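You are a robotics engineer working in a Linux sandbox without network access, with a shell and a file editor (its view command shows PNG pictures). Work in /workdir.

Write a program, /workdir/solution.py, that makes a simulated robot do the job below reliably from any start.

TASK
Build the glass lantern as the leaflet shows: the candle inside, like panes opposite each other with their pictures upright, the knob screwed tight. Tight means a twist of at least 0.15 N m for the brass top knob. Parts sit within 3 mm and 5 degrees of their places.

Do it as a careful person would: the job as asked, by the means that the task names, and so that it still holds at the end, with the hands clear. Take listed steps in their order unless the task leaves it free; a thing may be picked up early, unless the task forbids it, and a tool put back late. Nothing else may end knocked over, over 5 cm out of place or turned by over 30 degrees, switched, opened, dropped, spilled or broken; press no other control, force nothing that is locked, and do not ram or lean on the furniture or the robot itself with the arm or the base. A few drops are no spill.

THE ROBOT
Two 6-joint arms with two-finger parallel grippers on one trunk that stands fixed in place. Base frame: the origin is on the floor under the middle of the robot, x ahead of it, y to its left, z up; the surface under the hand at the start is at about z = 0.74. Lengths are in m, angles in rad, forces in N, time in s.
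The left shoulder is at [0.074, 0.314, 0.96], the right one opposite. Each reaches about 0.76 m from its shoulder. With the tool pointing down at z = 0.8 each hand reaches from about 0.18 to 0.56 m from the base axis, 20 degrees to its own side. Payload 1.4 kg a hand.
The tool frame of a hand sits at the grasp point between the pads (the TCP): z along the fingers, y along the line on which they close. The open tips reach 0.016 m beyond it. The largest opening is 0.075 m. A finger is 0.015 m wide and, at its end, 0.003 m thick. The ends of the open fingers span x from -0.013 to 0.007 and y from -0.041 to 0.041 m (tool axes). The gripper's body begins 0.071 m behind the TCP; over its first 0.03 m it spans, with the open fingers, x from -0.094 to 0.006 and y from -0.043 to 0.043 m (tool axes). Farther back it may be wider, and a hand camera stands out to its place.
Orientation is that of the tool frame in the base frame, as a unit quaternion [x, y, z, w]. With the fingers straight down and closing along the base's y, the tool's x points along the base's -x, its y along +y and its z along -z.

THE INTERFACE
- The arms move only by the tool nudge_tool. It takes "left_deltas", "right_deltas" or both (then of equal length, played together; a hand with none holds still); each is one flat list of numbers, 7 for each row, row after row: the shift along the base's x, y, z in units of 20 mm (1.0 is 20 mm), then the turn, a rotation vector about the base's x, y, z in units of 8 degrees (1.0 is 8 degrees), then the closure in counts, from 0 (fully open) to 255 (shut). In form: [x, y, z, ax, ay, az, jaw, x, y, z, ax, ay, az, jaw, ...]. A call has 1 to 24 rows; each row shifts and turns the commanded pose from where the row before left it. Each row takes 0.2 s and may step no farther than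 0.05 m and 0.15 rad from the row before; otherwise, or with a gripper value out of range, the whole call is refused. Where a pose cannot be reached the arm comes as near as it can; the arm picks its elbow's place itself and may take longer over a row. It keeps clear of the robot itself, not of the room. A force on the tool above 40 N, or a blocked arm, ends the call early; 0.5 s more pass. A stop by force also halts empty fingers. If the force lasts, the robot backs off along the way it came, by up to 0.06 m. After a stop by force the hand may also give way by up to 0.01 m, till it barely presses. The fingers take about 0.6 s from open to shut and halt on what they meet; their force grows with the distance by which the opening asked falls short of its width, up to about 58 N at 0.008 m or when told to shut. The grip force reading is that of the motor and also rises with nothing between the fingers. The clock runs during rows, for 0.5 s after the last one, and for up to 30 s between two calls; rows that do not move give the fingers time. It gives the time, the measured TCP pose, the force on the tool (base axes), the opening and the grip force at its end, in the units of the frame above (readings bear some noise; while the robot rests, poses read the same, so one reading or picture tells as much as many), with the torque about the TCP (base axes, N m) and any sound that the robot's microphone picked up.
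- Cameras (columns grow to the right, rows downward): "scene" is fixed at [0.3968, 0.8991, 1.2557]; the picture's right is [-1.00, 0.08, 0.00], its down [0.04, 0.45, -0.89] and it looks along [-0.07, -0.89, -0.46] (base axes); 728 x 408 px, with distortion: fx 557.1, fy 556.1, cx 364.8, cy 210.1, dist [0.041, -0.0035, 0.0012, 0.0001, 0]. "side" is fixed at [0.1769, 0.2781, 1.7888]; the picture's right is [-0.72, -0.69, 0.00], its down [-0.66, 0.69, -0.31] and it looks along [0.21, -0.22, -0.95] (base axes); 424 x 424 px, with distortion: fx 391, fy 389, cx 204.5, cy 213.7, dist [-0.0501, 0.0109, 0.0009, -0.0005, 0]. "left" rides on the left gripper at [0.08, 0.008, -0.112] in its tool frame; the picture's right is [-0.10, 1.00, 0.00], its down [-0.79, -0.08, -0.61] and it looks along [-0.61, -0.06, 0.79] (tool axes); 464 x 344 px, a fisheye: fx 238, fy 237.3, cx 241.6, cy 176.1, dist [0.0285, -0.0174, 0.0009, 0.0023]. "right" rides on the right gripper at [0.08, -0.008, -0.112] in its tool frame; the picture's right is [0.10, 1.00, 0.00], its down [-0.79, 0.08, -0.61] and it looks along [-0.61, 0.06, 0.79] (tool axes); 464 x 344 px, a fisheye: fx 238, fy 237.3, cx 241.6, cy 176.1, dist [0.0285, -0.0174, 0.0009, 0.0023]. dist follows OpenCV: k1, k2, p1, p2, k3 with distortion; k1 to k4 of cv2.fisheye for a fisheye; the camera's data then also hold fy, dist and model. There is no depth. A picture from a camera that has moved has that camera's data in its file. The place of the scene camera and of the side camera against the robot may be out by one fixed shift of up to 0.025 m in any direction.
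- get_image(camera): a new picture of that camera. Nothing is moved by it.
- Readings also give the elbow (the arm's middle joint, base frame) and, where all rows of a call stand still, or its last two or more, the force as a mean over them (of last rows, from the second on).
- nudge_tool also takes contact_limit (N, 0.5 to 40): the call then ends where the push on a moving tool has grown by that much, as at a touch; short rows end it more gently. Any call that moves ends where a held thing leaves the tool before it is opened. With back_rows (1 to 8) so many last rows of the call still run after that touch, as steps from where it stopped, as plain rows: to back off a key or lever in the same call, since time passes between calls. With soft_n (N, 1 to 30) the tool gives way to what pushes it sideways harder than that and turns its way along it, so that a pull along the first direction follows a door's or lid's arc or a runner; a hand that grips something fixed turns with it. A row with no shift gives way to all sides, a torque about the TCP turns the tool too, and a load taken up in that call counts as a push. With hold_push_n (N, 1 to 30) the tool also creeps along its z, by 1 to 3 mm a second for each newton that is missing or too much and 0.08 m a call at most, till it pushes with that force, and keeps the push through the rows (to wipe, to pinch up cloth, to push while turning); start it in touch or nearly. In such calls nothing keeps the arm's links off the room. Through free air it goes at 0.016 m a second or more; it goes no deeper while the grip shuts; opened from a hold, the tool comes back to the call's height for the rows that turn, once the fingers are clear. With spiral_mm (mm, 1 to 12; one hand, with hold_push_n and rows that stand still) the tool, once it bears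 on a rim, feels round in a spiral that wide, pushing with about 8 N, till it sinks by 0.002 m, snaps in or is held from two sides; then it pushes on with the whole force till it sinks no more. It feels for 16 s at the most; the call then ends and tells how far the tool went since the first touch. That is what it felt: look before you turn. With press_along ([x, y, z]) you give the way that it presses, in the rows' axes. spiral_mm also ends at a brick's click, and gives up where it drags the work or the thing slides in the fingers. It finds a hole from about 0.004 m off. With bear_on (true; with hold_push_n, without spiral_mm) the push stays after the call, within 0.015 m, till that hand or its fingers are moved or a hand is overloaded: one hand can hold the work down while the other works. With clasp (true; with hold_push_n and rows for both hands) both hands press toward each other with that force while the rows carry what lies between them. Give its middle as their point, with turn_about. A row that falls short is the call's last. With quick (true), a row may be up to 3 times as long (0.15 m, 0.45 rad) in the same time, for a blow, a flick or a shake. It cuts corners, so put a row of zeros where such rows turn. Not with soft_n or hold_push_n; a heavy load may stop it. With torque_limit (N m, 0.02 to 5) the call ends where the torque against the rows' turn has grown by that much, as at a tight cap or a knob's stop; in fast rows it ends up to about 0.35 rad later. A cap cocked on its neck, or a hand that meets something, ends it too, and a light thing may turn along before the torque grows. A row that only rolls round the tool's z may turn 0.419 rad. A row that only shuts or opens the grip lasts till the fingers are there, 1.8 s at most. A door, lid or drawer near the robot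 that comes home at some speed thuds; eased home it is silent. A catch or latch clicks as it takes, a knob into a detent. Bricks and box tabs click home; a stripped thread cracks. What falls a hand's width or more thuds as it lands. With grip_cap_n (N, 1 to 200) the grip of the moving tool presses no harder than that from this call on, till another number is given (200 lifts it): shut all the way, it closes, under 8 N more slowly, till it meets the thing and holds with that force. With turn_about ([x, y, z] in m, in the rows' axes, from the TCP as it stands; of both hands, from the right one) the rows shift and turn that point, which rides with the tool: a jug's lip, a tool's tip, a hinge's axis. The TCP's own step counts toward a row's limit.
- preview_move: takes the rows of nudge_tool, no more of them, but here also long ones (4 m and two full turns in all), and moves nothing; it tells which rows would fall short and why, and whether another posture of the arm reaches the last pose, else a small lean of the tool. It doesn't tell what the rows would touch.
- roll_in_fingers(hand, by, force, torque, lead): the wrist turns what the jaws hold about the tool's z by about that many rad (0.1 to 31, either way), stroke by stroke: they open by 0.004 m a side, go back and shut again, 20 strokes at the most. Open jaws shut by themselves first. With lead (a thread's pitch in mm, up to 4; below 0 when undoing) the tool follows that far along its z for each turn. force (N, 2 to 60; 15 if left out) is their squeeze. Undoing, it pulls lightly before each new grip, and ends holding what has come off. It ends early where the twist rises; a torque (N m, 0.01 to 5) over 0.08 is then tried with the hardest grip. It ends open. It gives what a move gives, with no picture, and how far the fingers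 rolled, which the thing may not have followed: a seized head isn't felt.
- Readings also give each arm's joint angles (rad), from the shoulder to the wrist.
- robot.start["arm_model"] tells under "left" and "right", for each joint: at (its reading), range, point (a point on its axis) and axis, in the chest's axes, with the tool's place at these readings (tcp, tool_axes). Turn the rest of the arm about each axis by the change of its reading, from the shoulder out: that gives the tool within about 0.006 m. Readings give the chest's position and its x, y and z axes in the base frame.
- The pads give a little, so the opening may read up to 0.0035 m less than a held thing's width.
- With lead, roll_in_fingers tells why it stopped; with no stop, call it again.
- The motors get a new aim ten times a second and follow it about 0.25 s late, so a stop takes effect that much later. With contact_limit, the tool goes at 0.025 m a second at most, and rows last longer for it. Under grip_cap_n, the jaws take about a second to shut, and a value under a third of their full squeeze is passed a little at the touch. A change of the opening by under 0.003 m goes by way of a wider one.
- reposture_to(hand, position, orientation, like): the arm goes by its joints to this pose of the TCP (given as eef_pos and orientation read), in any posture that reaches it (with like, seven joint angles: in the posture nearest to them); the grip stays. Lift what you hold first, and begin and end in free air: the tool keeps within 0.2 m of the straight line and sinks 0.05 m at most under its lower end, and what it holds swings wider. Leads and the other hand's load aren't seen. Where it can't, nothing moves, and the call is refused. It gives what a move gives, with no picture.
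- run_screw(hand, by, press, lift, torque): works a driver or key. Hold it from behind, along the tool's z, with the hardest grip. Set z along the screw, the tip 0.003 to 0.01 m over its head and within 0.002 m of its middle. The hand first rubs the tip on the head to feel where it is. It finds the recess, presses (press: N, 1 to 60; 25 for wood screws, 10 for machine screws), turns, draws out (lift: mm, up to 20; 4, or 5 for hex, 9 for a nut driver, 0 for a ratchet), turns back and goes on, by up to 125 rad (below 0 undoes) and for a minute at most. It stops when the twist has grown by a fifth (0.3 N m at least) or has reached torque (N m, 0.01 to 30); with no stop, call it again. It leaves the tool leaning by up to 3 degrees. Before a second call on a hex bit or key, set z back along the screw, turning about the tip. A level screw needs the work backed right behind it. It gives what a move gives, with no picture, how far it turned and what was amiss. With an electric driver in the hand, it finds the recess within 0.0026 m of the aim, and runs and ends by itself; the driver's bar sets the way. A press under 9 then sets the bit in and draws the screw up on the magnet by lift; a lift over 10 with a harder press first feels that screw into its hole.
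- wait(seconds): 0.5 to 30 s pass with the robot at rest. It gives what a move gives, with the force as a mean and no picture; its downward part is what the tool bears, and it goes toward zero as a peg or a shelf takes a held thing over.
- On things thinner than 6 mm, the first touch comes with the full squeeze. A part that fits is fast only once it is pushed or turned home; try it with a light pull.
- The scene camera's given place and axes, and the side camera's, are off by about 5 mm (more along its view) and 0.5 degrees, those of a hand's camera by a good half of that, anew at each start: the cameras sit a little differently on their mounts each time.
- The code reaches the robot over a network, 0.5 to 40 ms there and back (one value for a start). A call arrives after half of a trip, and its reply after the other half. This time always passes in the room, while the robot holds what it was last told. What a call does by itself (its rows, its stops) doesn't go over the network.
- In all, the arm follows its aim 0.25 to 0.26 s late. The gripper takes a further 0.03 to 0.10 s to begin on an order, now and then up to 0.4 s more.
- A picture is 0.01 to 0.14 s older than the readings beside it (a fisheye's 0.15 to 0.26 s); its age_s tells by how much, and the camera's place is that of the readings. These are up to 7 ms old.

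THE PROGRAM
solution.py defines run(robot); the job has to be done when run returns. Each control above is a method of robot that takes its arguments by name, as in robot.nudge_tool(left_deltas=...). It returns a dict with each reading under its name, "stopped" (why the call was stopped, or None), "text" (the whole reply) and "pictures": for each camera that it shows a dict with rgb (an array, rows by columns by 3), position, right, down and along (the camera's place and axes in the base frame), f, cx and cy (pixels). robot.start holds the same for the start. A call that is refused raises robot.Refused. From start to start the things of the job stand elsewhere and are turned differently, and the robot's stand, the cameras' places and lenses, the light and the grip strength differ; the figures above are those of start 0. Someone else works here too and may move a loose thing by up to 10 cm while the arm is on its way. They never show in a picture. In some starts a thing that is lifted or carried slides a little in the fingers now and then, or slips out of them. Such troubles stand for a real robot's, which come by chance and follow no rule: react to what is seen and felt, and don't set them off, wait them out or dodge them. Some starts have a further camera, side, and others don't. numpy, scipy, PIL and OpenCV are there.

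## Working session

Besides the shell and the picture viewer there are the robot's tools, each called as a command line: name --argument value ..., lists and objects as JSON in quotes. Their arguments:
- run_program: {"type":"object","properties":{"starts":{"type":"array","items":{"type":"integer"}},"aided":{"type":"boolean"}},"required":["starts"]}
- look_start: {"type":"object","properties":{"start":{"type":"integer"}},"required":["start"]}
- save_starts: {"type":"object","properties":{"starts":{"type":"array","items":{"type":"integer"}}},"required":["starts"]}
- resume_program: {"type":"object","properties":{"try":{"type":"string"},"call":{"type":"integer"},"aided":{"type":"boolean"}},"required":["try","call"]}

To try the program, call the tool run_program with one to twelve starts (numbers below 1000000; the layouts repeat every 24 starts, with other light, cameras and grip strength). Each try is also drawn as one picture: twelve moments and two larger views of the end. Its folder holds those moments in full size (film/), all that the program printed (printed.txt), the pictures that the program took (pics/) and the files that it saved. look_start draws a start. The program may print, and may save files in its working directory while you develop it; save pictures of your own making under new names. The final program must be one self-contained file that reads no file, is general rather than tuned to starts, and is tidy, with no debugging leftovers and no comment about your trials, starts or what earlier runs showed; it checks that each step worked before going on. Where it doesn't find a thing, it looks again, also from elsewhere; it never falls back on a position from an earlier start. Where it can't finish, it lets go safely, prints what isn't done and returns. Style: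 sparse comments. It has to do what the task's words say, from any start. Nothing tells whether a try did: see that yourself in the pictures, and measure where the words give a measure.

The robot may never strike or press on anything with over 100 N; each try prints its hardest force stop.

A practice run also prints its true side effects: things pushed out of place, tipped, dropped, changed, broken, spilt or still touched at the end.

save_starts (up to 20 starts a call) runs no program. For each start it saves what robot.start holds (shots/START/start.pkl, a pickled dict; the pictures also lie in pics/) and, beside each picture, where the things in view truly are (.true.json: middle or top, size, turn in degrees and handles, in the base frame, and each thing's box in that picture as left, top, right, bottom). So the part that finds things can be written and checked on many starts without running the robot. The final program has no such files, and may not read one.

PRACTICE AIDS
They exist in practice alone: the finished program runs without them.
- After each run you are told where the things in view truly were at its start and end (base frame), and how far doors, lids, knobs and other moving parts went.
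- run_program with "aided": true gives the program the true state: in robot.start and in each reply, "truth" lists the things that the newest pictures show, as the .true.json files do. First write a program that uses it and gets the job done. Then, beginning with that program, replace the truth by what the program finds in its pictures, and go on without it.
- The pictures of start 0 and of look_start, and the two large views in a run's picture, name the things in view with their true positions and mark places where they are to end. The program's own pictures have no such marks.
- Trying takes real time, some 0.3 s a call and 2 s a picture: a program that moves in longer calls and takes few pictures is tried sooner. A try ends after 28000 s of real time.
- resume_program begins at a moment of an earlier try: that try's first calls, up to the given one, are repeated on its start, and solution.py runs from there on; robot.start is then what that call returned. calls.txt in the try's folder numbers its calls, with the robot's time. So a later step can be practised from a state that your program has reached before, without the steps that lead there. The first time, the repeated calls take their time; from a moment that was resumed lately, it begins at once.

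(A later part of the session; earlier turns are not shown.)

```bash
cd /workdir; cat src/c_view.py src/d_arm.py
```

```text
# ---------------------------------------------------------------- pictures

# Ranges of hue (degrees), saturation and brightness, as logarithms against the table's colour.
COLOURS = {
    'dark': [((-10, 37), (0.09, 0.5), (-2.6, -0.45)), ((-10, 55), (0.09, 0.7), (-2.6, -1.2))],
    'wood': [((44, 58), (0.33, 0.58), (-1.5, -0.25)), ((42, 58), (0.33, 0.7), (-2.0, -0.9))],
    'board': [((48, 80), (0.19, 0.32), (-0.7, 0.5))],
    'copper': [((29, 50), (0.5, 1.1), (-1.6, 0.4))],
    'brass': [((62, 90), (0.42, 2.0), (-1.8, 0.6))],
    'wax': [((35, 100), (0.035, 0.16), (-0.1, 0.7)), ((48, 100), (0.05, 0.18), (-0.6, 0.7))],
    'orange': [((-20, 47), (0.48, 1.2), (-1.4, 0.1)), ((-50, 45), (0.12, 1.2), (-2.4, -0.9))],
    'green': [((92, 230), (0.12, 1.0), (-1.4, 0.1)), ((75, 260), (0.06, 1.0), (-2.4, -0.8))],
}


def within(value, limits, soft):
    return np.clip(np.minimum(value - limits[0], limits[1] - value) / soft + 1, 0, 1)


def chroma(rgb):
    level = np.log(cv2.GaussianBlur(rgb.astype(np.float32), (0, 0), 0.7) + 12)
    return level[..., :2] - level[..., 1:], level[..., 1]


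def hidden(points, eye, things, blockers=()):
    """Which points the things, or further (solids, pose, growth) triples, hide from the eye."""
    result, rays = np.zeros(len(points), bool), unit(points - eye)
    for solids, T, grow in list(blockers) + [(thing.shape.solids, thing.pose, 5e-4) for thing in things]:
        back = inv(T)
        for solid in solids:
            towards = apply(T, solid.centre) - eye
            near = ~result & (rays @ towards > np.sqrt(max(0, towards @ towards - (solid.radius + 2 * grow) ** 2)) - 1e-9)
            near |= norm(towards) < solid.radius + 2 * grow
            if near.any():
                result[near] |= solid.hides(apply(back, points[near]), apply(back, eye), grow)
    return result


class View:
    """A hand camera's picture, with the camera's pose in the base frame."""

    def __init__(self, picture, arm):
        self.rgb, self.arm, self.q, self.opening = picture['rgb'], arm, arm.q, arm.opening
        self.focal, self.centre = np.array([picture['f'], picture['fy']]), np.array([picture['cx'], picture['cy']])
        self.dist = np.r_[np.array(picture['dist'])[::-1], 1]
        self.masks, self.other_hand = {}, hand_solids(arm.other.tool(), arm.other.opening, own=False)
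        self.place(arm.drift)

    def place(self, drift=np.eye(4)):
        self.drift, self.tool = drift, drift @ self.arm.tool(self.q)
        self.pose = self.tool @ twist(self.arm.errors[12:18]) @ self.arm.mount
        self.eye = self.pose[:3, 3]
        self.blockers = hand_solids(self.tool, self.opening, own=True) + self.other_hand

    def light(self):
        return cv2.GaussianBlur(((self.rgb / 128) ** 2.1 * 128).astype(np.float32), (0, 0), 0.6)

    def tones(self):
        cast, level = chroma(self.rgb)
        white = (self.rgb > [249, 249, 220]).all(2)
        cast = (cast - self.arm.tint) * ~white[..., None]
        saturation = norm(cast, axis=2)
        table = level[(saturation < 0.02) & (level > np.log(120))]
        level = level - (np.percentile(table, 65) if len(table) > 2000 else np.log(200))
        clipped = (self.rgb[..., 0] > 249) & (level < cast[..., 1] - 0.03)
        saturation[clipped] = np.maximum(saturation[clipped], 0.22)
        white &= level > 0.08  # overexposed wax
        cast[white], saturation[white] = (0.04, 0.07), 0.08
        return np.degrees(np.arctan2(cast[..., 1], cast[..., 0]) + 1.5) % 360 - np.degrees(1.5), saturation, level

    def mask(self, colour):
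        """How well each pixel fits the colour, from 0 to 1."""
        if colour not in self.masks:
            hue, saturation, level = self.tones
            fits = [within(hue, a, 5) * within(saturation, b, 0.015 + 0.1 * saturation) * within(level, c, 0.2) for a, b, c in COLOURS[colour]]
            self.masks[colour] = mask = np.max(fits, 0).astype(np.float32)
            if colour in ('brass', 'copper', 'orange', 'green'):  # highlights and pictures belong to them
                outlines = cv2.findContours((mask > 0.5).astype(np.uint8), cv2.RETR_EXTERNAL, cv2.CHAIN_APPROX_SIMPLE)[0]
                cv2.drawContours(mask, outlines, -1, 1.0, cv2.FILLED)
        return self.masks[colour]

    def project(self, points):
        p = (points - self.eye) @ self.pose[:3, :3]
        r = np.hypot(p[..., 0], p[..., 1]) + 1e-12
        angle = np.arctan2(r, p[..., 2])
        bent = angle * np.polyval(self.dist, np.minimum(angle ** 2, 2.0))
        return p[..., :2] * (bent / r)[..., None] * self.focal + self.centre

    def sees(self, points, others=()):
        """Which points lie in the picture and are hidden neither by the hand nor by the other things."""
        size = np.array(self.rgb.shape[1::-1])
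        off = self.project(points) - size / 2
        seen = (abs(off) < size / 2 - 4).all(1) & (norm(off, axis=1) < 245)
        seen[seen] = ~hidden(points[seen], self.eye, others, self.blockers)
        return seen

    @staticmethod
    def sample(image, uv, mode=cv2.INTER_LINEAR):
        uv = uv.astype(np.float32)
        return cv2.remap(image, uv[..., 0], uv[..., 1], mode, borderMode=cv2.BORDER_REPLICATE)

    def edge_near(self, uv, normals, reach, colour, outline):
        """Offset along each (outward) normal to the most likely edge, and how much that edge counts."""
        steps = np.arange(-int(reach) - 4, int(reach) + 4.01, 0.5)
        line = uv[:, None] + steps[None, :, None] * normals[:, None]
        along = normals[:, None, ::-1] * [1, -1]
        profile = sum(self.sample(self.light, line + a * along, cv2.INTER_CUBIC) for a in (-1, 0, 1)) / 3
        slope = norm(profile[:, 4:-2] - profile[:, 2:-4], axis=2)
        before, here, after = slope[:, :-2], slope[:, 1:-1], slope[:, 2:]
        offset = steps[4:-4] + 0.25 * (before - after) / np.minimum(before - 2 * here + after, -1e-6)
        strength = here / np.sqrt(profile[:, 4:-4].mean(2).clip(0) + 25)
        strength = np.minimum(strength, 1.5) * (here > before) * (here >= after) * (strength > 0.25)
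        if colour:
            fits = self.sample(self.mask(colour), line)
            inner, outer = np.maximum(fits[:, :-8], fits[:, 2:-6]), fits[:, 8:]
            strength *= (0.15 + 0.85 * inner) * np.where(outline[:, None], 1 - 0.6 * outer, 0.1 + 0.9 * outer)
        best = np.arange(len(uv)), (strength * np.exp(-0.5 * (offset / reach) ** 2)).argmax(1)
        return np.where(strength[best] > 0, offset[best], 0), np.minimum(strength[best], 1)

    def edge_terms(self, shape, T, reach, others, start):
        """Edge offsets in pixels, their weights and their slopes against a twist of T; the others hide it as at its start."""
        eye = apply(inv(T), self.eye)
        points, directions, out = shape.contour(eye)
        plain = shape is CANDLE or shape in PANES and (reach < 2.5 or abs(unit(eye)[1]) < 0.15)  # their rims have no colour of their own
        colour = None if plain else shape.colour
        seen = self.sees(apply(T, points)) & (out.any(1) | (reach < 4) | (colour is None))
        seen[seen] = ~hidden(apply(start, points[seen]), self.eye, others)
        points, directions, out = points[seen], directions[seen], out[seen]
        if len(points) < 12:
            return np.zeros(0), np.zeros(0), np.zeros((0, 6))
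        uv = self.project(apply(T, points))
        slopes = np.stack([self.project(apply(T, points + 1e-5 * axis)) - uv for axis in np.eye(3)], 2) / 1e-5
        normals = unit(np.einsum('nij,nj->ni', slopes, directions)[:, ::-1] * [1, -1])
        slopes = np.einsum('ni,nij->nj', normals, slopes)
        sign = np.where((slopes * out).sum(1) < 0, -1, 1)[:, None]
        found = self.edge_near(uv, normals * sign, reach, colour, out.any(1))
        return *found, sign * np.c_[slopes, np.cross(points, slopes)]

    def fill(self, shape, T, shifts, others=()):
        """For each shift of the shape: how well its colour fills it and stops at its outline, and how much of it shows."""
        eye = apply(inv(T), self.eye)
        skin, (points, _, out) = shape.surface(eye, T[2, :3]), shape.contour(eye)
        halo = (points + out * 3 * norm(eye) / self.focal[0])[out.any(1)]
        if len(skin) < 8 or not len(halo):
            return np.zeros((2, len(shifts)))
        parts = []
        for points in (skin[::len(skin) // 50 + 1], halo[::len(halo) // 40 + 1]):
            points = apply(T, points) + shifts[:, None]
            seen = self.sees(points.reshape(-1, 3), others).reshape(points.shape[:2])
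            fits = self.sample(self.mask(shape.colour), self.project(points))
            parts += [(fits * seen).sum(1) / (seen.sum(1) + 1e-6), seen.mean(1)]
        return parts[0] - 0.7 * parts[2], np.minimum(parts[1], parts[3])


def table_tint(views):
    """The table's colour cast in one camera: the commonest nearly grey cast on the table's plane."""
    spots, casts = np.array(list(itertools.product(np.arange(0.3, 0.62, 0.01), np.arange(-0.6, 0.6, 0.01), [TABLE]))), []
    for view in views:
        u, v = view.project(spots[view.sees(spots)]).astype(int).T
        casts.append(chroma(view.rgb)[0][v, u][(view.rgb[v, u].max(1) < 250) & (view.rgb[v, u].min(1) > 90)])
    casts = np.vstack(casts)
    tint = max(casts[::len(casts) // 200 + 1], key=lambda cast: (norm(casts - cast, axis=1) < 0.015).sum() * np.exp(-30 * norm(cast - [0, 0.04]) ** 2))
    return np.median(casts[norm(casts - tint, axis=1) < 0.02], 0)


FIXED = (1e-7,) * 6


class Link:
    """An unknown pose, held to its start within the given spread."""

    def __init__(self, start, spread=FIXED, seed=None):
        self.start, self.spread, self.pose = start, np.array(spread), start if seed is None else seed


def adjust(sights, reach):
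    """Fits links to edges. A sight is a view, a shape, the links whose product is its pose, and what may hide it.

    Gives each sight's match and count of edge points, and the information gained on the links."""
    links = list(dict.fromkeys(link for sight in sights for link in sight[2]))
    prior = np.diag(np.concatenate([link.spread for link in links]) ** -2)
    for width in [w for w in (12, 8, 6, 5, 4, 4, 2.5, 2, 1.5, 1, 1) if w <= reach]:
        terms = []
        for k, (view, shape, factors, others) in enumerate(sights):
            T, start = (functools.reduce(np.matmul, poses) for poses in zip(*[(link.pose, link.start) for link in factors]))
            offset, strength, slopes = view.edge_terms(shape, T, width, others, start)
            J, tail = np.zeros((len(offset), len(links), 6)), np.eye(4)
            for link in factors[::-1]:
                J[:, links.index(link)], tail = slopes @ adjoint(inv(tail)), link.pose @ tail
            weight = strength * min(1, 80 / (strength.sum() + 1e-9)) / 0.4 ** 2
            terms.append((offset, strength, weight, J.reshape(len(offset), len(prior)), np.full(len(offset), k)))
        offset, strength, weight, J, owner = map(np.concatenate, zip(*terms))
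        away, step = np.concatenate([untwist(inv(link.start) @ link.pose) for link in links]), np.zeros(len(prior))
        for _ in range(3):
            trust = weight / (1 + ((offset - J @ step) / (0.45 * width)) ** 2)
            info = J.T @ (J * trust[:, None])
            step = np.linalg.solve(info + prior, J.T @ (trust * offset) - prior @ away)
        for link, part in zip(links, step.reshape(-1, 6)):
            link.pose = link.pose @ twist(part)
    hits = np.minimum(2.5 * strength, 1) * np.exp(-0.5 * ((offset - J @ step) / 0.7) ** 2)
    counts = np.bincount(owner, minlength=len(sights))
    return np.bincount(owner, hits, len(sights)) / np.maximum(counts, 1), counts, info


class Fit:
    """One shape's pose fitted to the edges in some views."""

    def __init__(self, views, shape, start, spread, reach=4, others=(), seed=None):
        link = Link(start, spread, seed)
        matches, counts, self.info = adjust([(view, shape, [link], others) for view in views], reach)
        self.pose, self.count, self.match = link.pose, counts.sum(), matches @ counts / max(counts.sum(), 1)


# ---------------------------------------------------------------- arms

# Sections of a finger: z, the far end of its x, and its inner and outer y.
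FINGER = [[(0.016, -0.011, 0, 0.003), (-0.0085, -0.025, 0, 0.0065)],
          [(-0.0085, -0.025, 0, 0.0065), (-0.023, -0.035, 0, 0.012), (-0.05, -0.053, 0, 0.023), (-0.066, -0.066, 0, 0.023)],
          [(0.008, -0.015, 0.002, 0.004), (-0.023, -0.048, 0.002, 0.009)],
          [(-0.023, -0.048, 0.002, 0.009), (-0.046, -0.094, 0.002, 0.016), (-0.066, -0.094, 0.002, 0.023)]]
FINGERS = {side: [Solid([(x, side * y, z) for z, far, *ys in part for x in (far, 0.007) for y in ys]) for part in FINGER] for side in (-1, 1)}
BODY = Solid(corners((-0.094, -0.046, -0.16), (0.01, 0.046, -0.066)))
CAMERA = Solid(corners((0.06, -0.03, -0.145), (0.11, 0.03, -0.1)))
FULL_OPENING = 0.075
FRICTION = np.array([1.6, 5.5, 1.5, 1, 2.6, 2.3]) * 1e-3  # how far each joint stays behind its aim

# What the motors do not read: joint offsets, sag per N m, the camera's twist about the TCP, the whole arm's twist.
USUAL_ERRORS = np.array([0, 0, 0, 0, 0, 0, 0, 1.1, -0.5, 10, 19, 25, 0, 0, 0, 0, -2.5, 0, 0, 0, 2, 0, -19, 0]) * 1e-3
ERROR_SPREAD = np.array([8, 9, 7, 50, 30, 40, 1, 0.4, 0.5, 5, 6, 20, 0.5, 0.6, 0.5, 4, 3.5, 10, 1.2, 1.5, 1, 2.5, 3.5, 1]) * 1e-3


FINGER_RIND = {side: np.vstack([part.rind(step) for part, step in zip(FINGERS[side], (0.005, 0.012, 0.007, 0.01))]) for side in (-1, 1)}
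HAND_RIND = np.vstack([BODY.rind(0.016), CAMERA.rind(0.014)])


def hand_solids(tool, opening, own):
    """What a hand hides from its own camera, or from the other one."""
    fingers = [(FINGERS[side][:2 if own else 4], tool @ shift(0, side * opening / 2, 0), 8e-4 if own else 0.003) for side in (-1, 1)]
    return fingers + [([BODY] if own else [BODY, CAMERA], tool, 0.006)]


def finger_outline(opening):
    shape = Shape(None, 1)
    strokes = [((7.5, 2.5, 11), (7.5, 5.7, -7.5), 8), ((7.5, 10.7, -23), (7.5, 19.8, -45), 8), ((7.5, 22.5, -53), (7.5, 22.3, -64), 4),
               ((-13.1, 0, 8), (-37.9, 0, -30), 14), ((7.5, 0.8, 12.9), (7.5, 2.2, 12.9), 2)]
    for side, (a, b, count) in itertools.product((-1, 1), strokes):
        a, b = ((np.array(p) / 1000 + opening / 2 * Y) * [1, side, 1] for p in (a, b))
        shape.line(a, b, X, step=norm(a - b) / count)
    return shape


class Arm:
    """One arm: its calibration, its motions in true poses, and its camera."""

    drift = np.eye(4)  # brings its view in line with the other arm's while it stands still

    def __init__(self, robot, name):
        self.robot, self.name, self.side = robot, name, 1 if name == 'left' else -1
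        self.set_errors(USUAL_ERRORS)
        self.read(robot.start)
        self.aim = self.goal = self.q
        self.sag, self.drag = np.zeros((2, 6))
        self.parked = self.swept = self.engaged = self.bumped = False
        self.jaw, self.width, self.tint = FULL_OPENING, 0, np.zeros(2)
        self.other = self.held = self.grip = self.plan = self.sighted = None
        self.lens = picture = robot.start['pictures'][name]
        axes = Rotation.from_matrix(np.c_[picture['right'], picture['down'], picture['along']]).as_matrix()
        self.mount = inv(chain(self.side, self.q)[2]) @ pose(axes, picture['position'])

    def read(self, reply):
        self.q = np.delete(reply[self.name + '_joint angles'], 2)
        self.opening = reply[self.name + '_opening']
        self.force, self.torque = np.array(reply[self.name + '_ft_force']), np.array(reply[self.name + '_ft_torque'])

    def set_errors(self, errors):
        self.errors, self.middle = errors, np.array([0.33, 0.3 * self.side, 0.88])
        self.home = joints_for(self.side, pose(DOWN, self.middle)) + errors[:6]
        self.frame = shift(*self.middle) @ twist(errors[18:]) @ shift(*-chain(self.side, self.home)[2][:3, 3])

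    def true(self, q):
        return q + self.errors[:6] + self.errors[6:12] * sag_torques(self.side, q)

    def tool(self, q=None):
        return self.frame @ chain(self.side, self.true(self.q if q is None else q))[2]

    def solve(self, T):
        """The joint readings at which the tool truly has this pose."""
        q = joints_for(self.side, inv(self.frame) @ T) - self.errors[:6]
        return q if leeway(q) < -0.2 else 2 * q + self.errors[:6] - self.true(q)

    def send(self, aims, **options):
        """Runs through joint aims; tells whether all of them were carried out."""
        closure = float(np.clip(255 * (1 - self.jaw / FULL_OPENING), 0, 255))
        rows, reached, self.drift = [], [], np.eye(4)
        for a, b in zip([self.aim] + aims, aims):
            A, B = (chain(self.side, q)[2] for q in (a, b))
            count = int(max(norm((B - A)[:3, 3]) / 0.045, norm(rotvec(B[:3, :3] @ A[:3, :3].T)) / 0.14)) + 1
            rows += [[*(B - A)[:3, 3] / 0.02 / count, *rotvec(B[:3, :3] @ A[:3, :3].T) / rad(8) / count, closure]] * count
            reached += [a + (b - a) * (k + 1) / count for k in range(count)]
        for first in range(0, len(rows), 24):
            reply = self.robot.nudge_tool(**{self.name + '_deltas': np.ravel(rows[first:first + 24]).tolist()}, **options)
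            self.aim = reached[first:first + 24][-1]
            self.read(reply)
            if self.held:
                self.held.pose = self.tool() @ self.grip
            short = reply['stopped'] or 'out of reach' in reply['text']
            if short:
                self.aim = self.goal = self.q
                self.bumped |= 'force' in str(reply['stopped']) and not options
            if short and self.held:
                self.read(self.robot.wait(seconds=1))
            if self.held and (self.opening < 0.4 * self.width or 'left the tool' in reply['text']):
                thing, self.held = self.held, None
                thing.fallen = True
                thing.lose('slipped out of the fingers')
            if short:
                return False
        return True

    def follow(self, path, loaded=False, rest=1, **options):
        """Follows joint readings, making up for sag and friction; in contact (loaded), for the sag last seen in free air."""
        if not loaded:
            change = self.aim - self.q - FRICTION * self.drag - self.sag
            self.sag, self.goal = self.sag + change * (0.65 if norm(change) < 0.035 else 1), self.q
        aims = []
        for q in path:
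            self.drag, self.goal = np.clip(self.drag + (q - self.goal) / 0.003, -1, 1), q
            aims.append(np.clip(q + self.sag + FRICTION * self.drag, LOWEST, HIGHEST))
        return self.send(aims + aims[-1:] * rest, **options)

    def line(self, A, B, step):
        turn = norm(rotvec(A[:3, :3].T @ B[:3, :3]))
        count = int(max(norm((B - A)[:3, 3]) / step, turn / min(0.1, 6 * step))) + 1
        poses = [blend(A, B, (k + 1) / count) for k in range(count)]
        solved = [np.clip(self.solve(T), LOWEST, HIGHEST) for T in poses]
        if max(norm(untwist(inv(T) @ self.tool(q)) * [1, 1, 1, 0.1, 0.1, 0.1]) for T, q in zip(poses, solved)) > 0.007:
            raise Trouble('a straight move is out of reach')
        return solved

    def slide(self, T, step=0.01, loaded=False, **options):
        return self.follow(self.line(self.tool(self.goal if loaded else self.q), T, step), loaded, **options)

    def settle(self, T, within=0.001, tip=np.zeros(3)):
        """Corrects until a point of the tool lies where this pose has it; the height matters less."""
        start, sag = self.q, self.sag
        for _ in range(8):
            off = apply(self.tool(), tip) - apply(T, tip)
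            if norm(off[:2]) < within and abs(off[2]) < within + 0.001:
                break
            if not self.slide(T) and self.bumped or norm(self.force) > 11:
                self.sag, self.bumped = sag, True
                self.follow([start], loaded=True)
                raise Trouble('the %s hand has met something' % self.name)

    def set_jaw(self, opening, **options):
        self.jaw = opening
        self.send([self.aim] * 3, **options)

    def look(self):
        return View(self.robot.get_image(camera=self.name)['pictures'][self.name], self)

    def foresee(self, q):
        """The view that the camera would have at these joint readings, with the jaws open."""
        view = View(self.lens, self)
        view.q, view.opening = q, self.opening if self.held else FULL_OPENING
        view.place()
        return view

    def find_fingers(self, views):
        """Corrects the camera's place on the hand by where the fingers show, with the changing background evened out."""
        blended = View(dict(self.lens, rgb=np.percentile([view.rgb for view in views], 70, axis=0).astype(np.uint8)), self)
        blended.blockers, shape, tool = [], finger_outline(views[0].opening), blended.tool
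        fits = [Fit([blended], shape, tool, [0.003] * 3 + [1e-5] * 3, 5, seed=tool @ shift(*seed)) for seed in grid(0.009, 0.003)]
        self.mount = shift(*-(inv(tool) @ max(fits, key=lambda fit: fit.match).pose)[:3, 3]) @ self.mount
        for view in views:
            view.place()
```

```bash
cd /workdir; cat src/e_calib.py src/f_find.py; cat dev/trace.py; cat dev/ed.py
```

```text
# ---------------------------------------------------------------- calibration

class Calibration:
    """Least squares for both arms' errors and the poses of the things that they have sighted."""

    def __init__(self, arms):
        self.arms, self.marks, self.sightings = arms, [], []
        self.cov = np.diag(np.tile(ERROR_SPREAD, 2) ** 2)

    def terms(self, view, mark, seen, noise):
        """Error of one sighting, its slopes against all unknowns, and its covariance."""
        arm, W = view.arm, self.marks[mark][0]
        points, axes, tool = chain(arm.side, arm.true(view.q))
        back, tool = adjoint(inv(W)), arm.frame @ tool
        joints = adjoint(inv(W) @ arm.frame) @ np.c_[np.cross(points, axes), axes].T
        points, axes, home = chain(arm.side, arm.home)
        offsets = joints - back[:, :3] @ np.cross(axes, home[:3, 3] - points).T
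        J, first = np.zeros((6, 48 + 6 * len(self.marks))), 24 * self.arms.index(arm)
        J[:, first:first + 24] = np.c_[offsets, joints * sag_torques(arm.side, view.q), back @ adjoint(tool), back @ adjoint(shift(*arm.middle))]
        J[:, 48 + 6 * mark:54 + 6 * mark] = -np.eye(6)
        error = untwist(inv(W) @ tool @ twist(arm.errors[12:18]) @ arm.mount @ seen)
        return error, J, noise + 0.0012 ** 2 * joints @ joints.T

    def add(self, view, thing, fit):
        """Takes in a sighting; a thing that is not where it was counts as a new mark."""
        seen = inv(view.pose) @ fit.pose
        noise = np.linalg.inv(fit.info + 1e-2 * np.eye(6))
        if thing.mark is not None:
            turn = inv(fit.pose) @ aligned(fit.pose, self.marks[thing.mark][0], 4)
            seen, noise = seen @ turn, adjoint(inv(turn)) @ noise @ adjoint(inv(turn)).T
            error, J, cov = self.terms(view, thing.mark, seen, noise)
            if error @ np.linalg.solve(cov + J @ self.cov @ J.T + np.diag([1e-3] * 3 + [5e-3] * 3) ** 2, error) > 40:
                thing.mark = None
        if thing.mark is None:
            thing.mark = len(self.marks)
            self.marks.append([view.pose @ seen, thing.shape is PLINTH])
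        self.sightings.append((view, thing.mark, seen, noise))
        for _ in range(2):
            self.improve()
        thing.pose = self.marks[thing.mark][0]

    def improve(self):
        H = np.diag(np.r_[np.tile(ERROR_SPREAD, 2) ** -2, np.ones(6 * len(self.marks))])
        b = H @ np.r_[USUAL_ERRORS - self.arms[0].errors, USUAL_ERRORS - self.arms[1].errors, np.zeros(6 * len(self.marks))]
        for k, (W, on_table) in enumerate(self.marks):
            if on_table:
                index, weight = 48 + 6 * k + np.array([2, 3, 4]), np.array([0.0005, 0.002, 0.002]) ** -2
                H[index, index] += weight
                b[index] += weight * [TABLE - W[2, 3], -W[2, 1], W[2, 0]]
        for sighting in self.sightings:
            error, J, cov = self.terms(*sighting)
            weight = np.linalg.inv(cov)
            weight /= 1 + (error @ weight @ error / 30 if sighting is not self.sightings[-1] else 0)
            H += J.T @ weight @ J
            b -= J.T @ weight @ error
        self.cov = np.linalg.inv(H)
        step = self.cov @ b
        for arm, part in zip(self.arms, step[:48].reshape(2, 24)):
            arm.set_errors(arm.errors + part)
        for mark, part in zip(self.marks, step[48:].reshape(-1, 6)):
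            mark[0] = mark[0] @ twist(part)


# ---------------------------------------------------------------- finding things

class Thing:
    def __init__(self, name, shape, T=None):
        self.name, self.shape, self.pose = name, shape, T
        self.mark = self.seat = None
        self.play, self.lost, self.fallen, self.done = np.eye(4), False, False, False

    def lose(self, how):
        self.seat, self.play, self.lost, self.done = None, np.eye(4), True, False
        raise Trouble('the %s %s' % (self.name, how))

    @property
    def middle(self):
        return apply(self.pose, self.shape.middle)

    def distance(self, points):
        local = apply(inv(self.pose), np.atleast_2d(points))
        return np.min([solid.distance(local) for solid in self.shape.solids], 0)


def grid(half, step):
    line = np.arange(-round(half / step), round(half / step) + 1) * step
    return np.array(list(itertools.product(line, line, [0])))


def blobs(views, colour, height, size, count, depth=(0.15, 0.75)):
    """The places on a level plane where the views show the most distinct patches of this colour and size."""
    xs, ys = np.arange(*depth, 0.005), np.arange(-0.72, 0.7, 0.005)
    cells = np.stack(np.meshgrid(xs, ys, [height], indexing='ij'), -1).reshape(len(xs), len(ys), 3)
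    total, weight = np.zeros((2, len(xs), len(ys)))
    for view in views:
        seen = view.sees(cells.reshape(-1, 3)).reshape(total.shape) / (0.3 + norm(cells - view.eye, axis=2)) ** 4
        total += seen * view.sample(view.mask(colour), view.project(cells))
        weight += seen
    inner, outer = (cv2.GaussianBlur(total, (0, 0), s) / (cv2.GaussianBlur(weight, (0, 0), s) + 1) for s in (60 * size, 160 * size))
    contrast = inner - outer
    peaks = np.argwhere((contrast >= cv2.dilate(contrast, np.ones((5, 5)))) & (contrast > 0.04))
    return [cells[i, j] for i, j in sorted(peaks, key=lambda p: -contrast[tuple(p)])[:count]]


def filling(views, shape, T, shifts=np.zeros((1, 3)), others=()):
    """How well the shape's colour fills it in all views; middling where none of them tells."""
    scores, shown = np.moveaxis([view.fill(shape, T, shifts, others) for view in views] + [np.zeros((2, len(shifts)))], 1, 0)
    return ((scores * shown).sum(0) + 0.04) / (shown.sum(0) + 0.1)


def showing(views, shape, T, count, others=(), least=0.5):
    """The views that show the shape best."""
    shown = [view.fill(shape, T, np.zeros((1, 3)), others)[1][0] for view in views]
    order = np.argsort([-part ** 2 / norm(view.eye - T[:3, 3]) for part, view in zip(shown, views)])
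    return [views[i] for i in order[:count] if shown[i] > least]


def rest_spread(shape, T):
    """How closely a resting part's pose is known beforehand; panes lean in their slots."""
    if abs(T[2, 2]) > np.cos(0.08):
        return [0.004, 0.004, 2e-4, 0.03 if shape in PANES else 0.006, 0.006, 0.05]
    return [0.004, 0.004, 0.002, 0.03, 0.03, 0.05]


def search(views, shape, guesses, half, spread, others=()):
    """The best fit among some guesses, each of which may be off sideways by up to half; upright is likelier than lying."""
    found = []
    for T in guesses:
        for shifts in (grid(half, half / 4), grid(half / 4, half / 8)):
            scores = filling(views, shape, T, shifts, others) - 0.01 * norm(shifts, axis=1) / half
            T = shift(*shifts[scores.argmax()]) @ T
        found.append((scores.max(), T))
    stances = collections.defaultdict(list)
    for _, T in sorted(found, key=lambda item: -item[0]):
        stances[np.searchsorted([0.08, 1, 2.5], lean(T))].append(T)
    starts = guesses[:1] + [T for kind in stances.values() for T in kind[:2]]
    fits = [Fit(views, shape, T, spread or rest_spread(shape, T), 8, others) for T in starts]
    for fit in fits:
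        fit.fill = filling(views, shape, fit.pose, others=others)[0]
        fit.score = fit.match * max(fit.fill, 0) * (1 - 0.1 * min(1.6, lean(fit.pose)))
    return max(fits, key=lambda fit: fit.score)


def yaws(place, foot):
    return [pose(rz(a), [*place[:2], foot]) for a in np.arange(6) * np.pi / 12]


def tipped(shape, degrees):
    """The pose of a part tipped by so much, with its middle above the origin and its lowest point on the level."""
    T = pose(ry(rad(degrees))) @ shift(*-shape.middle)
    return shift(0, 0, -apply(T, shape.hull)[:, 2].min()) @ T


def settled(shape, T):
    """Where a round part comes to rest that is let go at a slant."""
    level = pose(rz(np.arctan2(T[1, 2], T[0, 2])), [*apply(T, shape.middle)[:2], apply(T, shape.hull)[:, 2].min()])
    return level @ tipped(shape, 90 * round(2 * lean(T) / np.pi))


def end_for_end(shape):
    return pose(rx(np.pi), 2 * shape.middle)


def resting(shape, place, slabs, fallen=False):
    """The ways in which a part may rest at a place: on the table, on a slab, across its edge, on its side or upside down."""
    if shape in (PLINTH, ROOF):
        return yaws(place, TABLE + 0.012 * (shape is ROOF))
    height, foot = shape.bounds[1][2], shape.hull[shape.hull[:, 2] < 1e-4, 0].max()
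    levels, found = {TABLE: 1}, []  # with the room that each leaves around the place
    for slab in sorted(slabs, key=lambda slab: slab.pose[2, 3]):
        local, half = apply(inv(slab.pose), place)[:2], slab.shape.solids[0].points.max(0)
        beyond, top, floor = abs(local) - half[:2], slab.pose[2, 3] + half[2], max(levels, key=levels.get)
        gap = norm(beyond.clip(0)) + min(beyond.max(), 0)
        if shape.folds > 4 and shape is not KNOB and -0.008 < gap < foot + 0.012:
            way = np.sign(local) * (beyond.clip(0) if gap > 0 else beyond == beyond.max())
            tilt = np.arcsin(np.clip((top - floor) / (foot + np.clip(gap - 0.15 * height, 0, foot)), 0, 0.7))
            R = rz(heading(slab.pose) + np.arctan2(way[1], way[0])) @ ry(tilt)
            found.append(pose(R, [*(place - R[:, 2] * height / 2)[:2], floor + foot * np.sin(tilt)]))
        levels = {**{z: min(room, gap) for z, room in levels.items()}, top: foot - gap}
    for z, room in levels.items():
        level = shift(*place[:2], z)
        found += [level, level @ end_for_end(shape)][:1 + fallen] * int(shape.folds > 4 and room > foot - 0.012)
        if (shape in (KNOB, CANDLE, POST) or shape is CUP and fallen) and room > min(0, max(levels.values()) - 1e-6):
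            found += [level @ S @ tipped(shape, 90) for S in turns(12 if shape is KNOB else 24)[:12]]
            found += [level @ S @ tipped(shape, 74) for S in turns(12) if shape is KNOB and fallen]  # on its head and its foot
    return found


def wick_up(views, T):
    """A fallen candle's pose, or the same end for end, whichever has the thin line of the wick at its top."""
    def wick_shows(U):
        wick, total = np.outer(np.linspace(0.0385, 0.0415, 4), Z), 0
        for view in views:
            seen = view.sees(apply(U, wick)) & CANDLE.unhidden(wick, apply(inv(U), view.eye))
            lines = [cv2.morphologyEx(view.rgb[..., 1], kind, np.ones((5, 5))) for kind in (cv2.MORPH_BLACKHAT, cv2.MORPH_TOPHAT)]
            lines = cv2.dilate(np.maximum(*lines), np.ones((3, 3)))
            total += (view.sample(lines, view.project(apply(U, wick))[None])[0] - 12.0) @ seen
        return total

    return max((T, T @ end_for_end(CANDLE)), key=wick_shows)


def sight_slab(view, shape, place, half):
    """The plinth or the roof near a place, in a view whose pose is known only roughly."""
    return search([view], shape, resting(shape, place, ()), half, [0.02] * 3 + [0.1] * 3)


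def find_part(views, thing, others, slabs, depth):
    """The best fit of a part anywhere on the table, or None."""
    shape, fits = thing.shape, []
    size = max(0.025, 2 * shape.bounds[1][0])
    places = blobs(views, shape.colour, TABLE + 0.02, size, 12, depth) * (shape not in PANES)
    for place in [p for p in places if all(other.distance(p) > 0.004 for other in others)][:4]:
        near = showing(views, shape, shift(*place[:2], TABLE + 0.006), 4, others)
        if near:
            spread = [0.004, 0.004, 0.002, 0.1, 0.1, 0.1] if shape is ROOF else None
            guesses = resting(shape, place, slabs, thing.fallen)
            fits.append(search(near, shape, guesses, 0.01 + 0.05 * np.ptp(shape.hull, axis=0).max(), spread, others))
            if fits[-1].score > 0.45:
                break
    return max(fits, key=lambda fit: fit.score, default=None)


def find_board(views, board, stock, least):
    """The best fit of a board near its pose, or None; what stands in it goes along and hides much of it."""
    def refit(T, angles, half):
        others = [Thing(thing.name, thing.shape, T @ inv(board.pose) @ thing.pose) for thing in stock]
        return search(near, board.shape, [T @ pose(rz(a)) for a in rad(angles)], half, [0.01, 0.01, 0.002, 0.003, 0.003, 0.05], others)

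    near = showing(views, board.shape, board.pose, 5, least=0.3)
    fits = [refit(shift(*offset) @ board.pose, (0, -6, 6), 0.04) for offset in grid(0.06, 0.06) if near]
    fits = [refit(fit.pose, (0,), 0.01) for fit in sorted(fits, key=lambda fit: -fit.score)[:3]]
    return max((fit for fit in fits if fit.score > least), key=lambda fit: fit.score, default=None)


# ================= dev only
import pickle,sys,os,time,glob,traceback,json
np.set_printoptions(precision=1,suppress=True,linewidth=220)
SHAPES={'plinth':PLINTH,'roof':ROOF,'post':POST,'rack':RACK,'board':BOARD,'pane0':PANES[0],'pane1':PANES[1],'cup':CUP,'candle':CANDLE,'cowl':COWL,'knob':KNOB}
TRUE={'lantern plinth':'plinth','lantern roof':'roof','pane board':'rack','roof board':'board','grooved post':'post','starfish pane':'pane','sand dollar pane':'pane','brass candle cup':'cup','stub candle':'candle','copper cowl':'cowl','brass top knob':'knob'}
CLASSES={c.__name__:c for c in(Thing,Arm,Calibration,View,Builder,Shape,Solid,Fit)}
def shape_name(s): return next((k for k,v in SHAPES.items() if v is s),None)
def _plan(*a): return Plan(*a)
def _new(n): return object.__new__(CLASSES[n])
class Pk(pickle.Pickler):
    def persistent_id(s,o):
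        if isinstance(o,Rec): return 'robot'
        if isinstance(o,Shape) and shape_name(o): return 'S'+shape_name(o)
        if o is _new: return 'new'
        if o is _plan: return 'plan'
    def reducer_override(s,o):
        if type(o).__name__=='Plan': return _plan,tuple(o)
        if type(o).__name__ in CLASSES:
            d=o.__dict__
            if isinstance(o,View): d={k:v for k,v in d.items() if k in('arm','q','opening','call')}
            return _new,(type(o).__name__,),d
        return NotImplemented
def restore(f,robot):
    u=pickle.Unpickler(open(f,'rb'));u.persistent_load=lambda i:robot if i=='robot' else _new if i=='new' else _plan if i=='plan' else SHAPES[i[1:]];return u.load()
class Rec:
    def __init__(s,robot): s._r=robot;s.start=robot.start;s.Refused=robot.Refused;s.n=0;s.last=robot.start;s.truth=[];s.moves=[]
    def __getattr__(s,n):
        f=getattr(s._r,n)
        def g(**k):
            r=f(**k);s.n+=1
            if n=='get_image': s.truth=r.get('truth') or []
            else:
                s.last=r;s.moves.append((s.n,n,k,{a:b for a,b in r.items() if a not in('pictures','truth')}))
                if r.get('stopped') or n!='nudge_tool' or any(w in r['text'] for w in('reach','sound','heard','click','thud')): log('  !!',n,r.get('stopped'),'|',' '.join(l for l in r['text'].split('\n') if not l.startswith(('left_','right_','chest','clock')))[:420])
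            return r
        return g
R=None;LOG=None;VIEWS=[];DRAWN=[]
def log(*a): print('%d'%R.n,*a,file=LOG,flush=True)
def err(t):
    c=[x for x in R.truth if TRUE.get(x['name'])==t.name]
    if not c: return ''
    m=apply(t.pose,np.array([0,0,{'plinth':.013,'roof':.029,'candle':.0185}.get(t.name,t.shape.middle[2])]));x=min(c,key=lambda x:norm(m-x['centre']))
    return 'err%s t%.0f/%d'%(nums((m-x['centre'])*1e3),np.degrees(lean(t.pose)),x['tilt'])
def nums(x): return '['+' '.join('%.1f'%v for v in x)+']'
def mm(T): x=untwist(T);return nums(x[:3]*1e3)+nums(np.degrees(x[3:]))
def terr(t):
    c=[x for x in R.truth if TRUE.get(x['name'])==t.name]
    if not c: return None,0
    m=apply(t.pose,np.array([0,0,{'plinth':.013,'roof':.029,'candle':.0185}.get(t.name,t.shape.middle[2])]));x=min(c,key=lambda x:norm(m-x['centre']));return (m-x['centre'])*1e3,x['tilt']
def rel(t):
    (a,k),(b,_)=terr(t),terr(B.plinth)
    return '' if a is None or b is None else 'rel%s t%d'%(nums((a-b)@(B.plinth.pose@SEAT)[:3,:3]),k)
def wrap(cls,name,after):
    f=getattr(cls,name,None)
    if f is None: return
    def g(s,*a,**k):
        t=time.process_time();r=f(s,*a,**k);after(s,r,time.process_time()-t,*a,**k);return r
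    setattr(cls,name,g)
def drawn(v,t,T=None): DRAWN.append((v.call,shape_name(t.shape),inv(v.tool)@(t.pose if T is None else T)))
def w_look(s,v,dt):
    v.call=R.n;VIEWS.append(dict(call=R.n,side=s.side,q=v.q,opening=v.opening,errors=s.errors,mount=s.mount,tint=s.tint,truth=R.truth,held=s.held and s.held.name,grip=s.grip,tool=v.tool,other_hand=[x[1:] for x in v.other_hand],things=[(t.name,shape_name(t.shape),t.pose) for t in B.things+B.boards],pic=dict(f=v.focal[0],fy=v.focal[1],cx=v.centre[0],cy=v.centre[1],dist=v.dist[:-1][::-1])))
wrap(Arm,'look',w_look)
_search=search
def search(*a,**k):
    global LASTFIT
    LASTFIT=_search(*a,**k);return LASTFIT
def w_resight(s,r,dt,t,views,*a,**k): views and drawn(views[-1],t,LASTFIT.pose);log('  resight',t.name,r,'m%.2f f%.2f n%d'%(LASTFIT.match,LASTFIT.fill,LASTFIT.count),err(t),'%.1fs'%dt)
wrap(Builder,'resight',w_resight)
def w_held(s,f,dt,arm,vs,*a,**k):
    t=arm.held;[drawn(v,t) for v in vs];g='m%d n%d g'%(f.match*100,f.count)+mm(inv(arm.grip)@pose(DOWN))
    if SEAT is None: log('  held',t.name,g,'op%.1f'%(arm.opening*1e3),err(t))
    else: log('  work',WORK,'off'+mm(inv(s.target(t,SEAT))@t.pose),rel(t),g)
wrap(Builder,'sight_held',w_held)
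_work=Builder.sight_work
def sight_work(s,views,*a,**k):
    global WORK
    try: return _work(s,views,*a,**k)
    finally:
        sights,M,C=s.debug;del s.debug
        for v,sh,links,_ in sights: DRAWN.append((v.call,shape_name(sh),inv(v.tool)@functools.reduce(np.matmul,[l.pose for l in links[2*(v is not views[0]):]])))
        WORK=' | '.join(' '.join('%d'%(m*100) if c>15 else '-' for m,c in zip(*x)) for x in zip(M,C))
        if SEAT is None or s.plinth.lost: log('  work',WORK,err(s.plinth))
Builder.sight_work=sight_work
SEAT=None;_insert=Builder.insert
def insert(s,arm,seat,*a,**k):
    global SEAT
    SEAT=seat;log(' insert',arm.held.name)
    try: r=_insert(s,arm,seat,*a,**k)
    finally: SEAT=None
    log(' inserted',arm.held and mm(inv(s.plinth.pose@seat)@arm.held.pose),'F',arm.force);SEAT=None;return r
Builder.insert=insert
def w_slide(s,r,dt,T,*a,**k):
    if SEAT is not None and s.held is not None and a and a[0]<.0045: log('    slide',mm(inv(B.plinth.pose@SEAT)@s.held.pose),'aim z %.1f'%((inv(B.plinth.pose@SEAT)@T@s.grip)[2,3]*1e3),'F',s.force)
wrap(Arm,'slide',w_slide)
_pick=Builder.pick
def pick(s,t,p): log(' pick',t.name,'%s cost %.2f pitch %.0f lean %s'%(p.arm.name,p.cost,np.degrees(np.arctan2(-p.grasp[0,2],-p.grasp[2,2])),p.lean));return _pick(s,t,p)
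Builder.pick=pick
def w_misfit(s,r,dt,t,seat,views):
    for v in views: drawn(v,t,LASTF.pose)
    log('  misfit',t.name,'m%.2f n%d'%(LASTF.match,LASTF.count),mm(inv(s.target(t,seat))@LASTF.pose),'true',truerel(t,seat))
wrap(Builder,'misfit',w_misfit)
wrap(Builder,'leaning_pane',lambda s,r,dt:log('  leaning',r and s.panes.index(r),'%.1fs'%dt,'true',[x['tilt'] for x in R.truth if x['name']=='grooved post']))
wrap(Builder,'caught',lambda s,r,dt,a:log('  caught',r))
def w_Fit(s,*a,**k):
    global LASTF
    LASTF=s
wrap(Fit,'__init__',w_Fit)
wrap(Builder,'locate',lambda s,r,dt,t,v:log('  locate',t.name,r,len(v),err(t),'%.1fs'%dt))
wrap(Builder,'set_down',lambda s,r,dt,a,g:log('  set down at',nums(g[:3,3]*1e3)))
def truerel(t,seat):
    c=[x for x in R.truth if TRUE.get(x['name'])==t.name];p=[x for x in R.truth if x['name']=='lantern plinth']
    if not c or not p: return ''
    m=apply(seat,np.array([0,0,{'roof':.029,'candle':.0185}.get(t.name,t.shape.middle[2])-.013]));m=B.plinth.pose[:3,:3]@m+p[0]['centre'];x=min(c,key=lambda x:norm(m-x['centre']));return nums((x['centre']-m)*1e3)+' t%d'%x['tilt']
def w_follow(s,r,dt,path,loaded=False,**k):
    if 'torque_limit' in k or k.get('rest')==3: log('    turn',r,len(path),'T %.2f'%s.torque[2])
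wrap(Arm,'follow',w_follow)
_follow=Arm.follow
def follow(s,path,loaded=False,**k):
    q0,d0=s.q,s.drag;r=_follow(s,path,loaded,**k);FOLLOW.append((R.n,s.side,loaded,len(path),q0,d0,s.goal,s.aim,s.drag,s.q,s.force,bool(s.held)));return r
FOLLOW=[];Arm.follow=follow
wrap(Builder,'route',lambda s,r,dt,*a:(len(r)>1 or dt>1) and log('  route',len(r),'%.1fs'%dt))
wrap(Builder,'sites',lambda s,r,dt,*a,**k:log(' sites',len(r),[('%.2f'%x[0],[t.name for t in x[1]],mm(x[-1])) for x in r[:1]],'%.1fs'%dt))
def patch(B):
    import copy
    B.left.other,B.right.other=B.right,B.left
    for t in B.things+B.boards+B.fixtures: t.__dict__.setdefault('play',np.eye(4));t.__dict__.setdefault('lost',False);t.__dict__.setdefault('fallen',False)
    for a in B.arms:
        a.__dict__.setdefault('sag',a.__dict__.get('bias'));a.__dict__.setdefault('drag',np.zeros(6));a.__dict__.setdefault('goal',a.q);a.__dict__.setdefault('swept',True);a.__dict__.setdefault('plan',None);a.__dict__.setdefault('engaged',False);a.__dict__.setdefault('bumped',False);a.__dict__.setdefault('sighted',None)
        if not hasattr(a,'lens'): a.lens=pickle.load(open('/workdir/runs/006_start32/log.pkl','rb'))[0][2]['pictures'][a.name]
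def run(robot):
    global R,LOG,B
    cv2.setNumThreads(1);R=Rec(robot);LOG=open('log.txt','w');cfg=dict(until=UNTIL);first=0
    key=lambda r:np.r_[r['left_joint angles'],r['right_joint angles']]
    if robot.start['clock']>0:
        I=[pickle.load(open(f,'rb')) for f in glob.glob('/workdir/dev/states/*.idx')];i=min(I,key=lambda i:norm(i['key']-key(robot.start))+abs(i['clock']-robot.start['clock'])*1e-4)
        assert norm(i['key']-key(robot.start))<.02
        B=restore(i['file'],R);patch(B);R.n=i['call'];first=i['step'];log('RESUMED',i['file'],norm(i['key']-key(robot.start)))
    else: B=Builder(R)
    k=-1
    def attempt(s,step):
        nonlocal k
        k=s.surveyed+s.placed+sum(t.done for t in s.things)
        if k>=cfg['until']: raise KeyboardInterrupt
        t0=time.process_time()
        try: _attempt(s,step)
        except Exception as e:
            if not isinstance(e,Trouble): log('Error',traceback.format_exc()[-900:])
            raise
        k=s.surveyed+s.placed+sum(t.done for t in s.things)-1;f=os.path.abspath('state%d.pkl'%(k+1))
        Pk(open(f,'wb')).dump(B);call=R.moves[-1][0]
        pickle.dump(dict(file=f,key=key(R.last),clock=R.last['clock'],call=call,step=k+1),open('/workdir/dev/states/%s_%d.idx'%(os.path.basename(os.getcwd()),k+1),'wb'))
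        log('STEP',k,'done; resume at call',call,'clock %.0f cpu %.0f'%(R.last['clock'],time.process_time()-t0))
        if k==0: log(*[t.name+' '+err(t)+' LOST'*t.lost+';' for t in B.things if t.name not in('post','pane')])
    _attempt=Builder.attempt;Builder.attempt=attempt
    try:
        if robot.start['clock']>0 and not hasattr(B,'placed'):
            B.surveyed,B.placed=True,first>1;B.sides=B.choose_sides(B.plinth.pose)[1]
            for t in B.things: t.done=t.seat is not None;t.arm=None
        r=B.build();B.withdraw();print('FAILED %d %s'%(k,r) if r else 'ended');log('END',r)
    except BaseException as e:
        log(traceback.format_exc()[-900:]);print('FAILED',k,repr(e));Pk(open('statefail.pkl','wb')).dump(B)
    finally: pickle.dump((VIEWS,DRAWN,R.moves),open('trace.pkl','wb'));pickle.dump(FOLLOW,open('follow.pkl','wb'))
_print=print
def print(*a,**k):
    _print(*a,**k)
    if not k and LOG is not None and LOG is not sys.stdout and str(a[0]).startswith('Trying'): log('TROUBLE',*a)
def sub(p,*pairs):
    p='/workdir/'+p;s=open(p).read()
    for a,b in pairs:
        assert s.count(a)==1,(p,a,s.count(a));s=s.replace(a,b)
    open(p,'w').write(s)
def between(p,a,b,new):
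    p='/workdir/'+p;s=open(p).read();i=s.index(a);j=s.index(b,i+1) if b else len(s);open(p,'w').write(s[:i]+new+s[j:])
```

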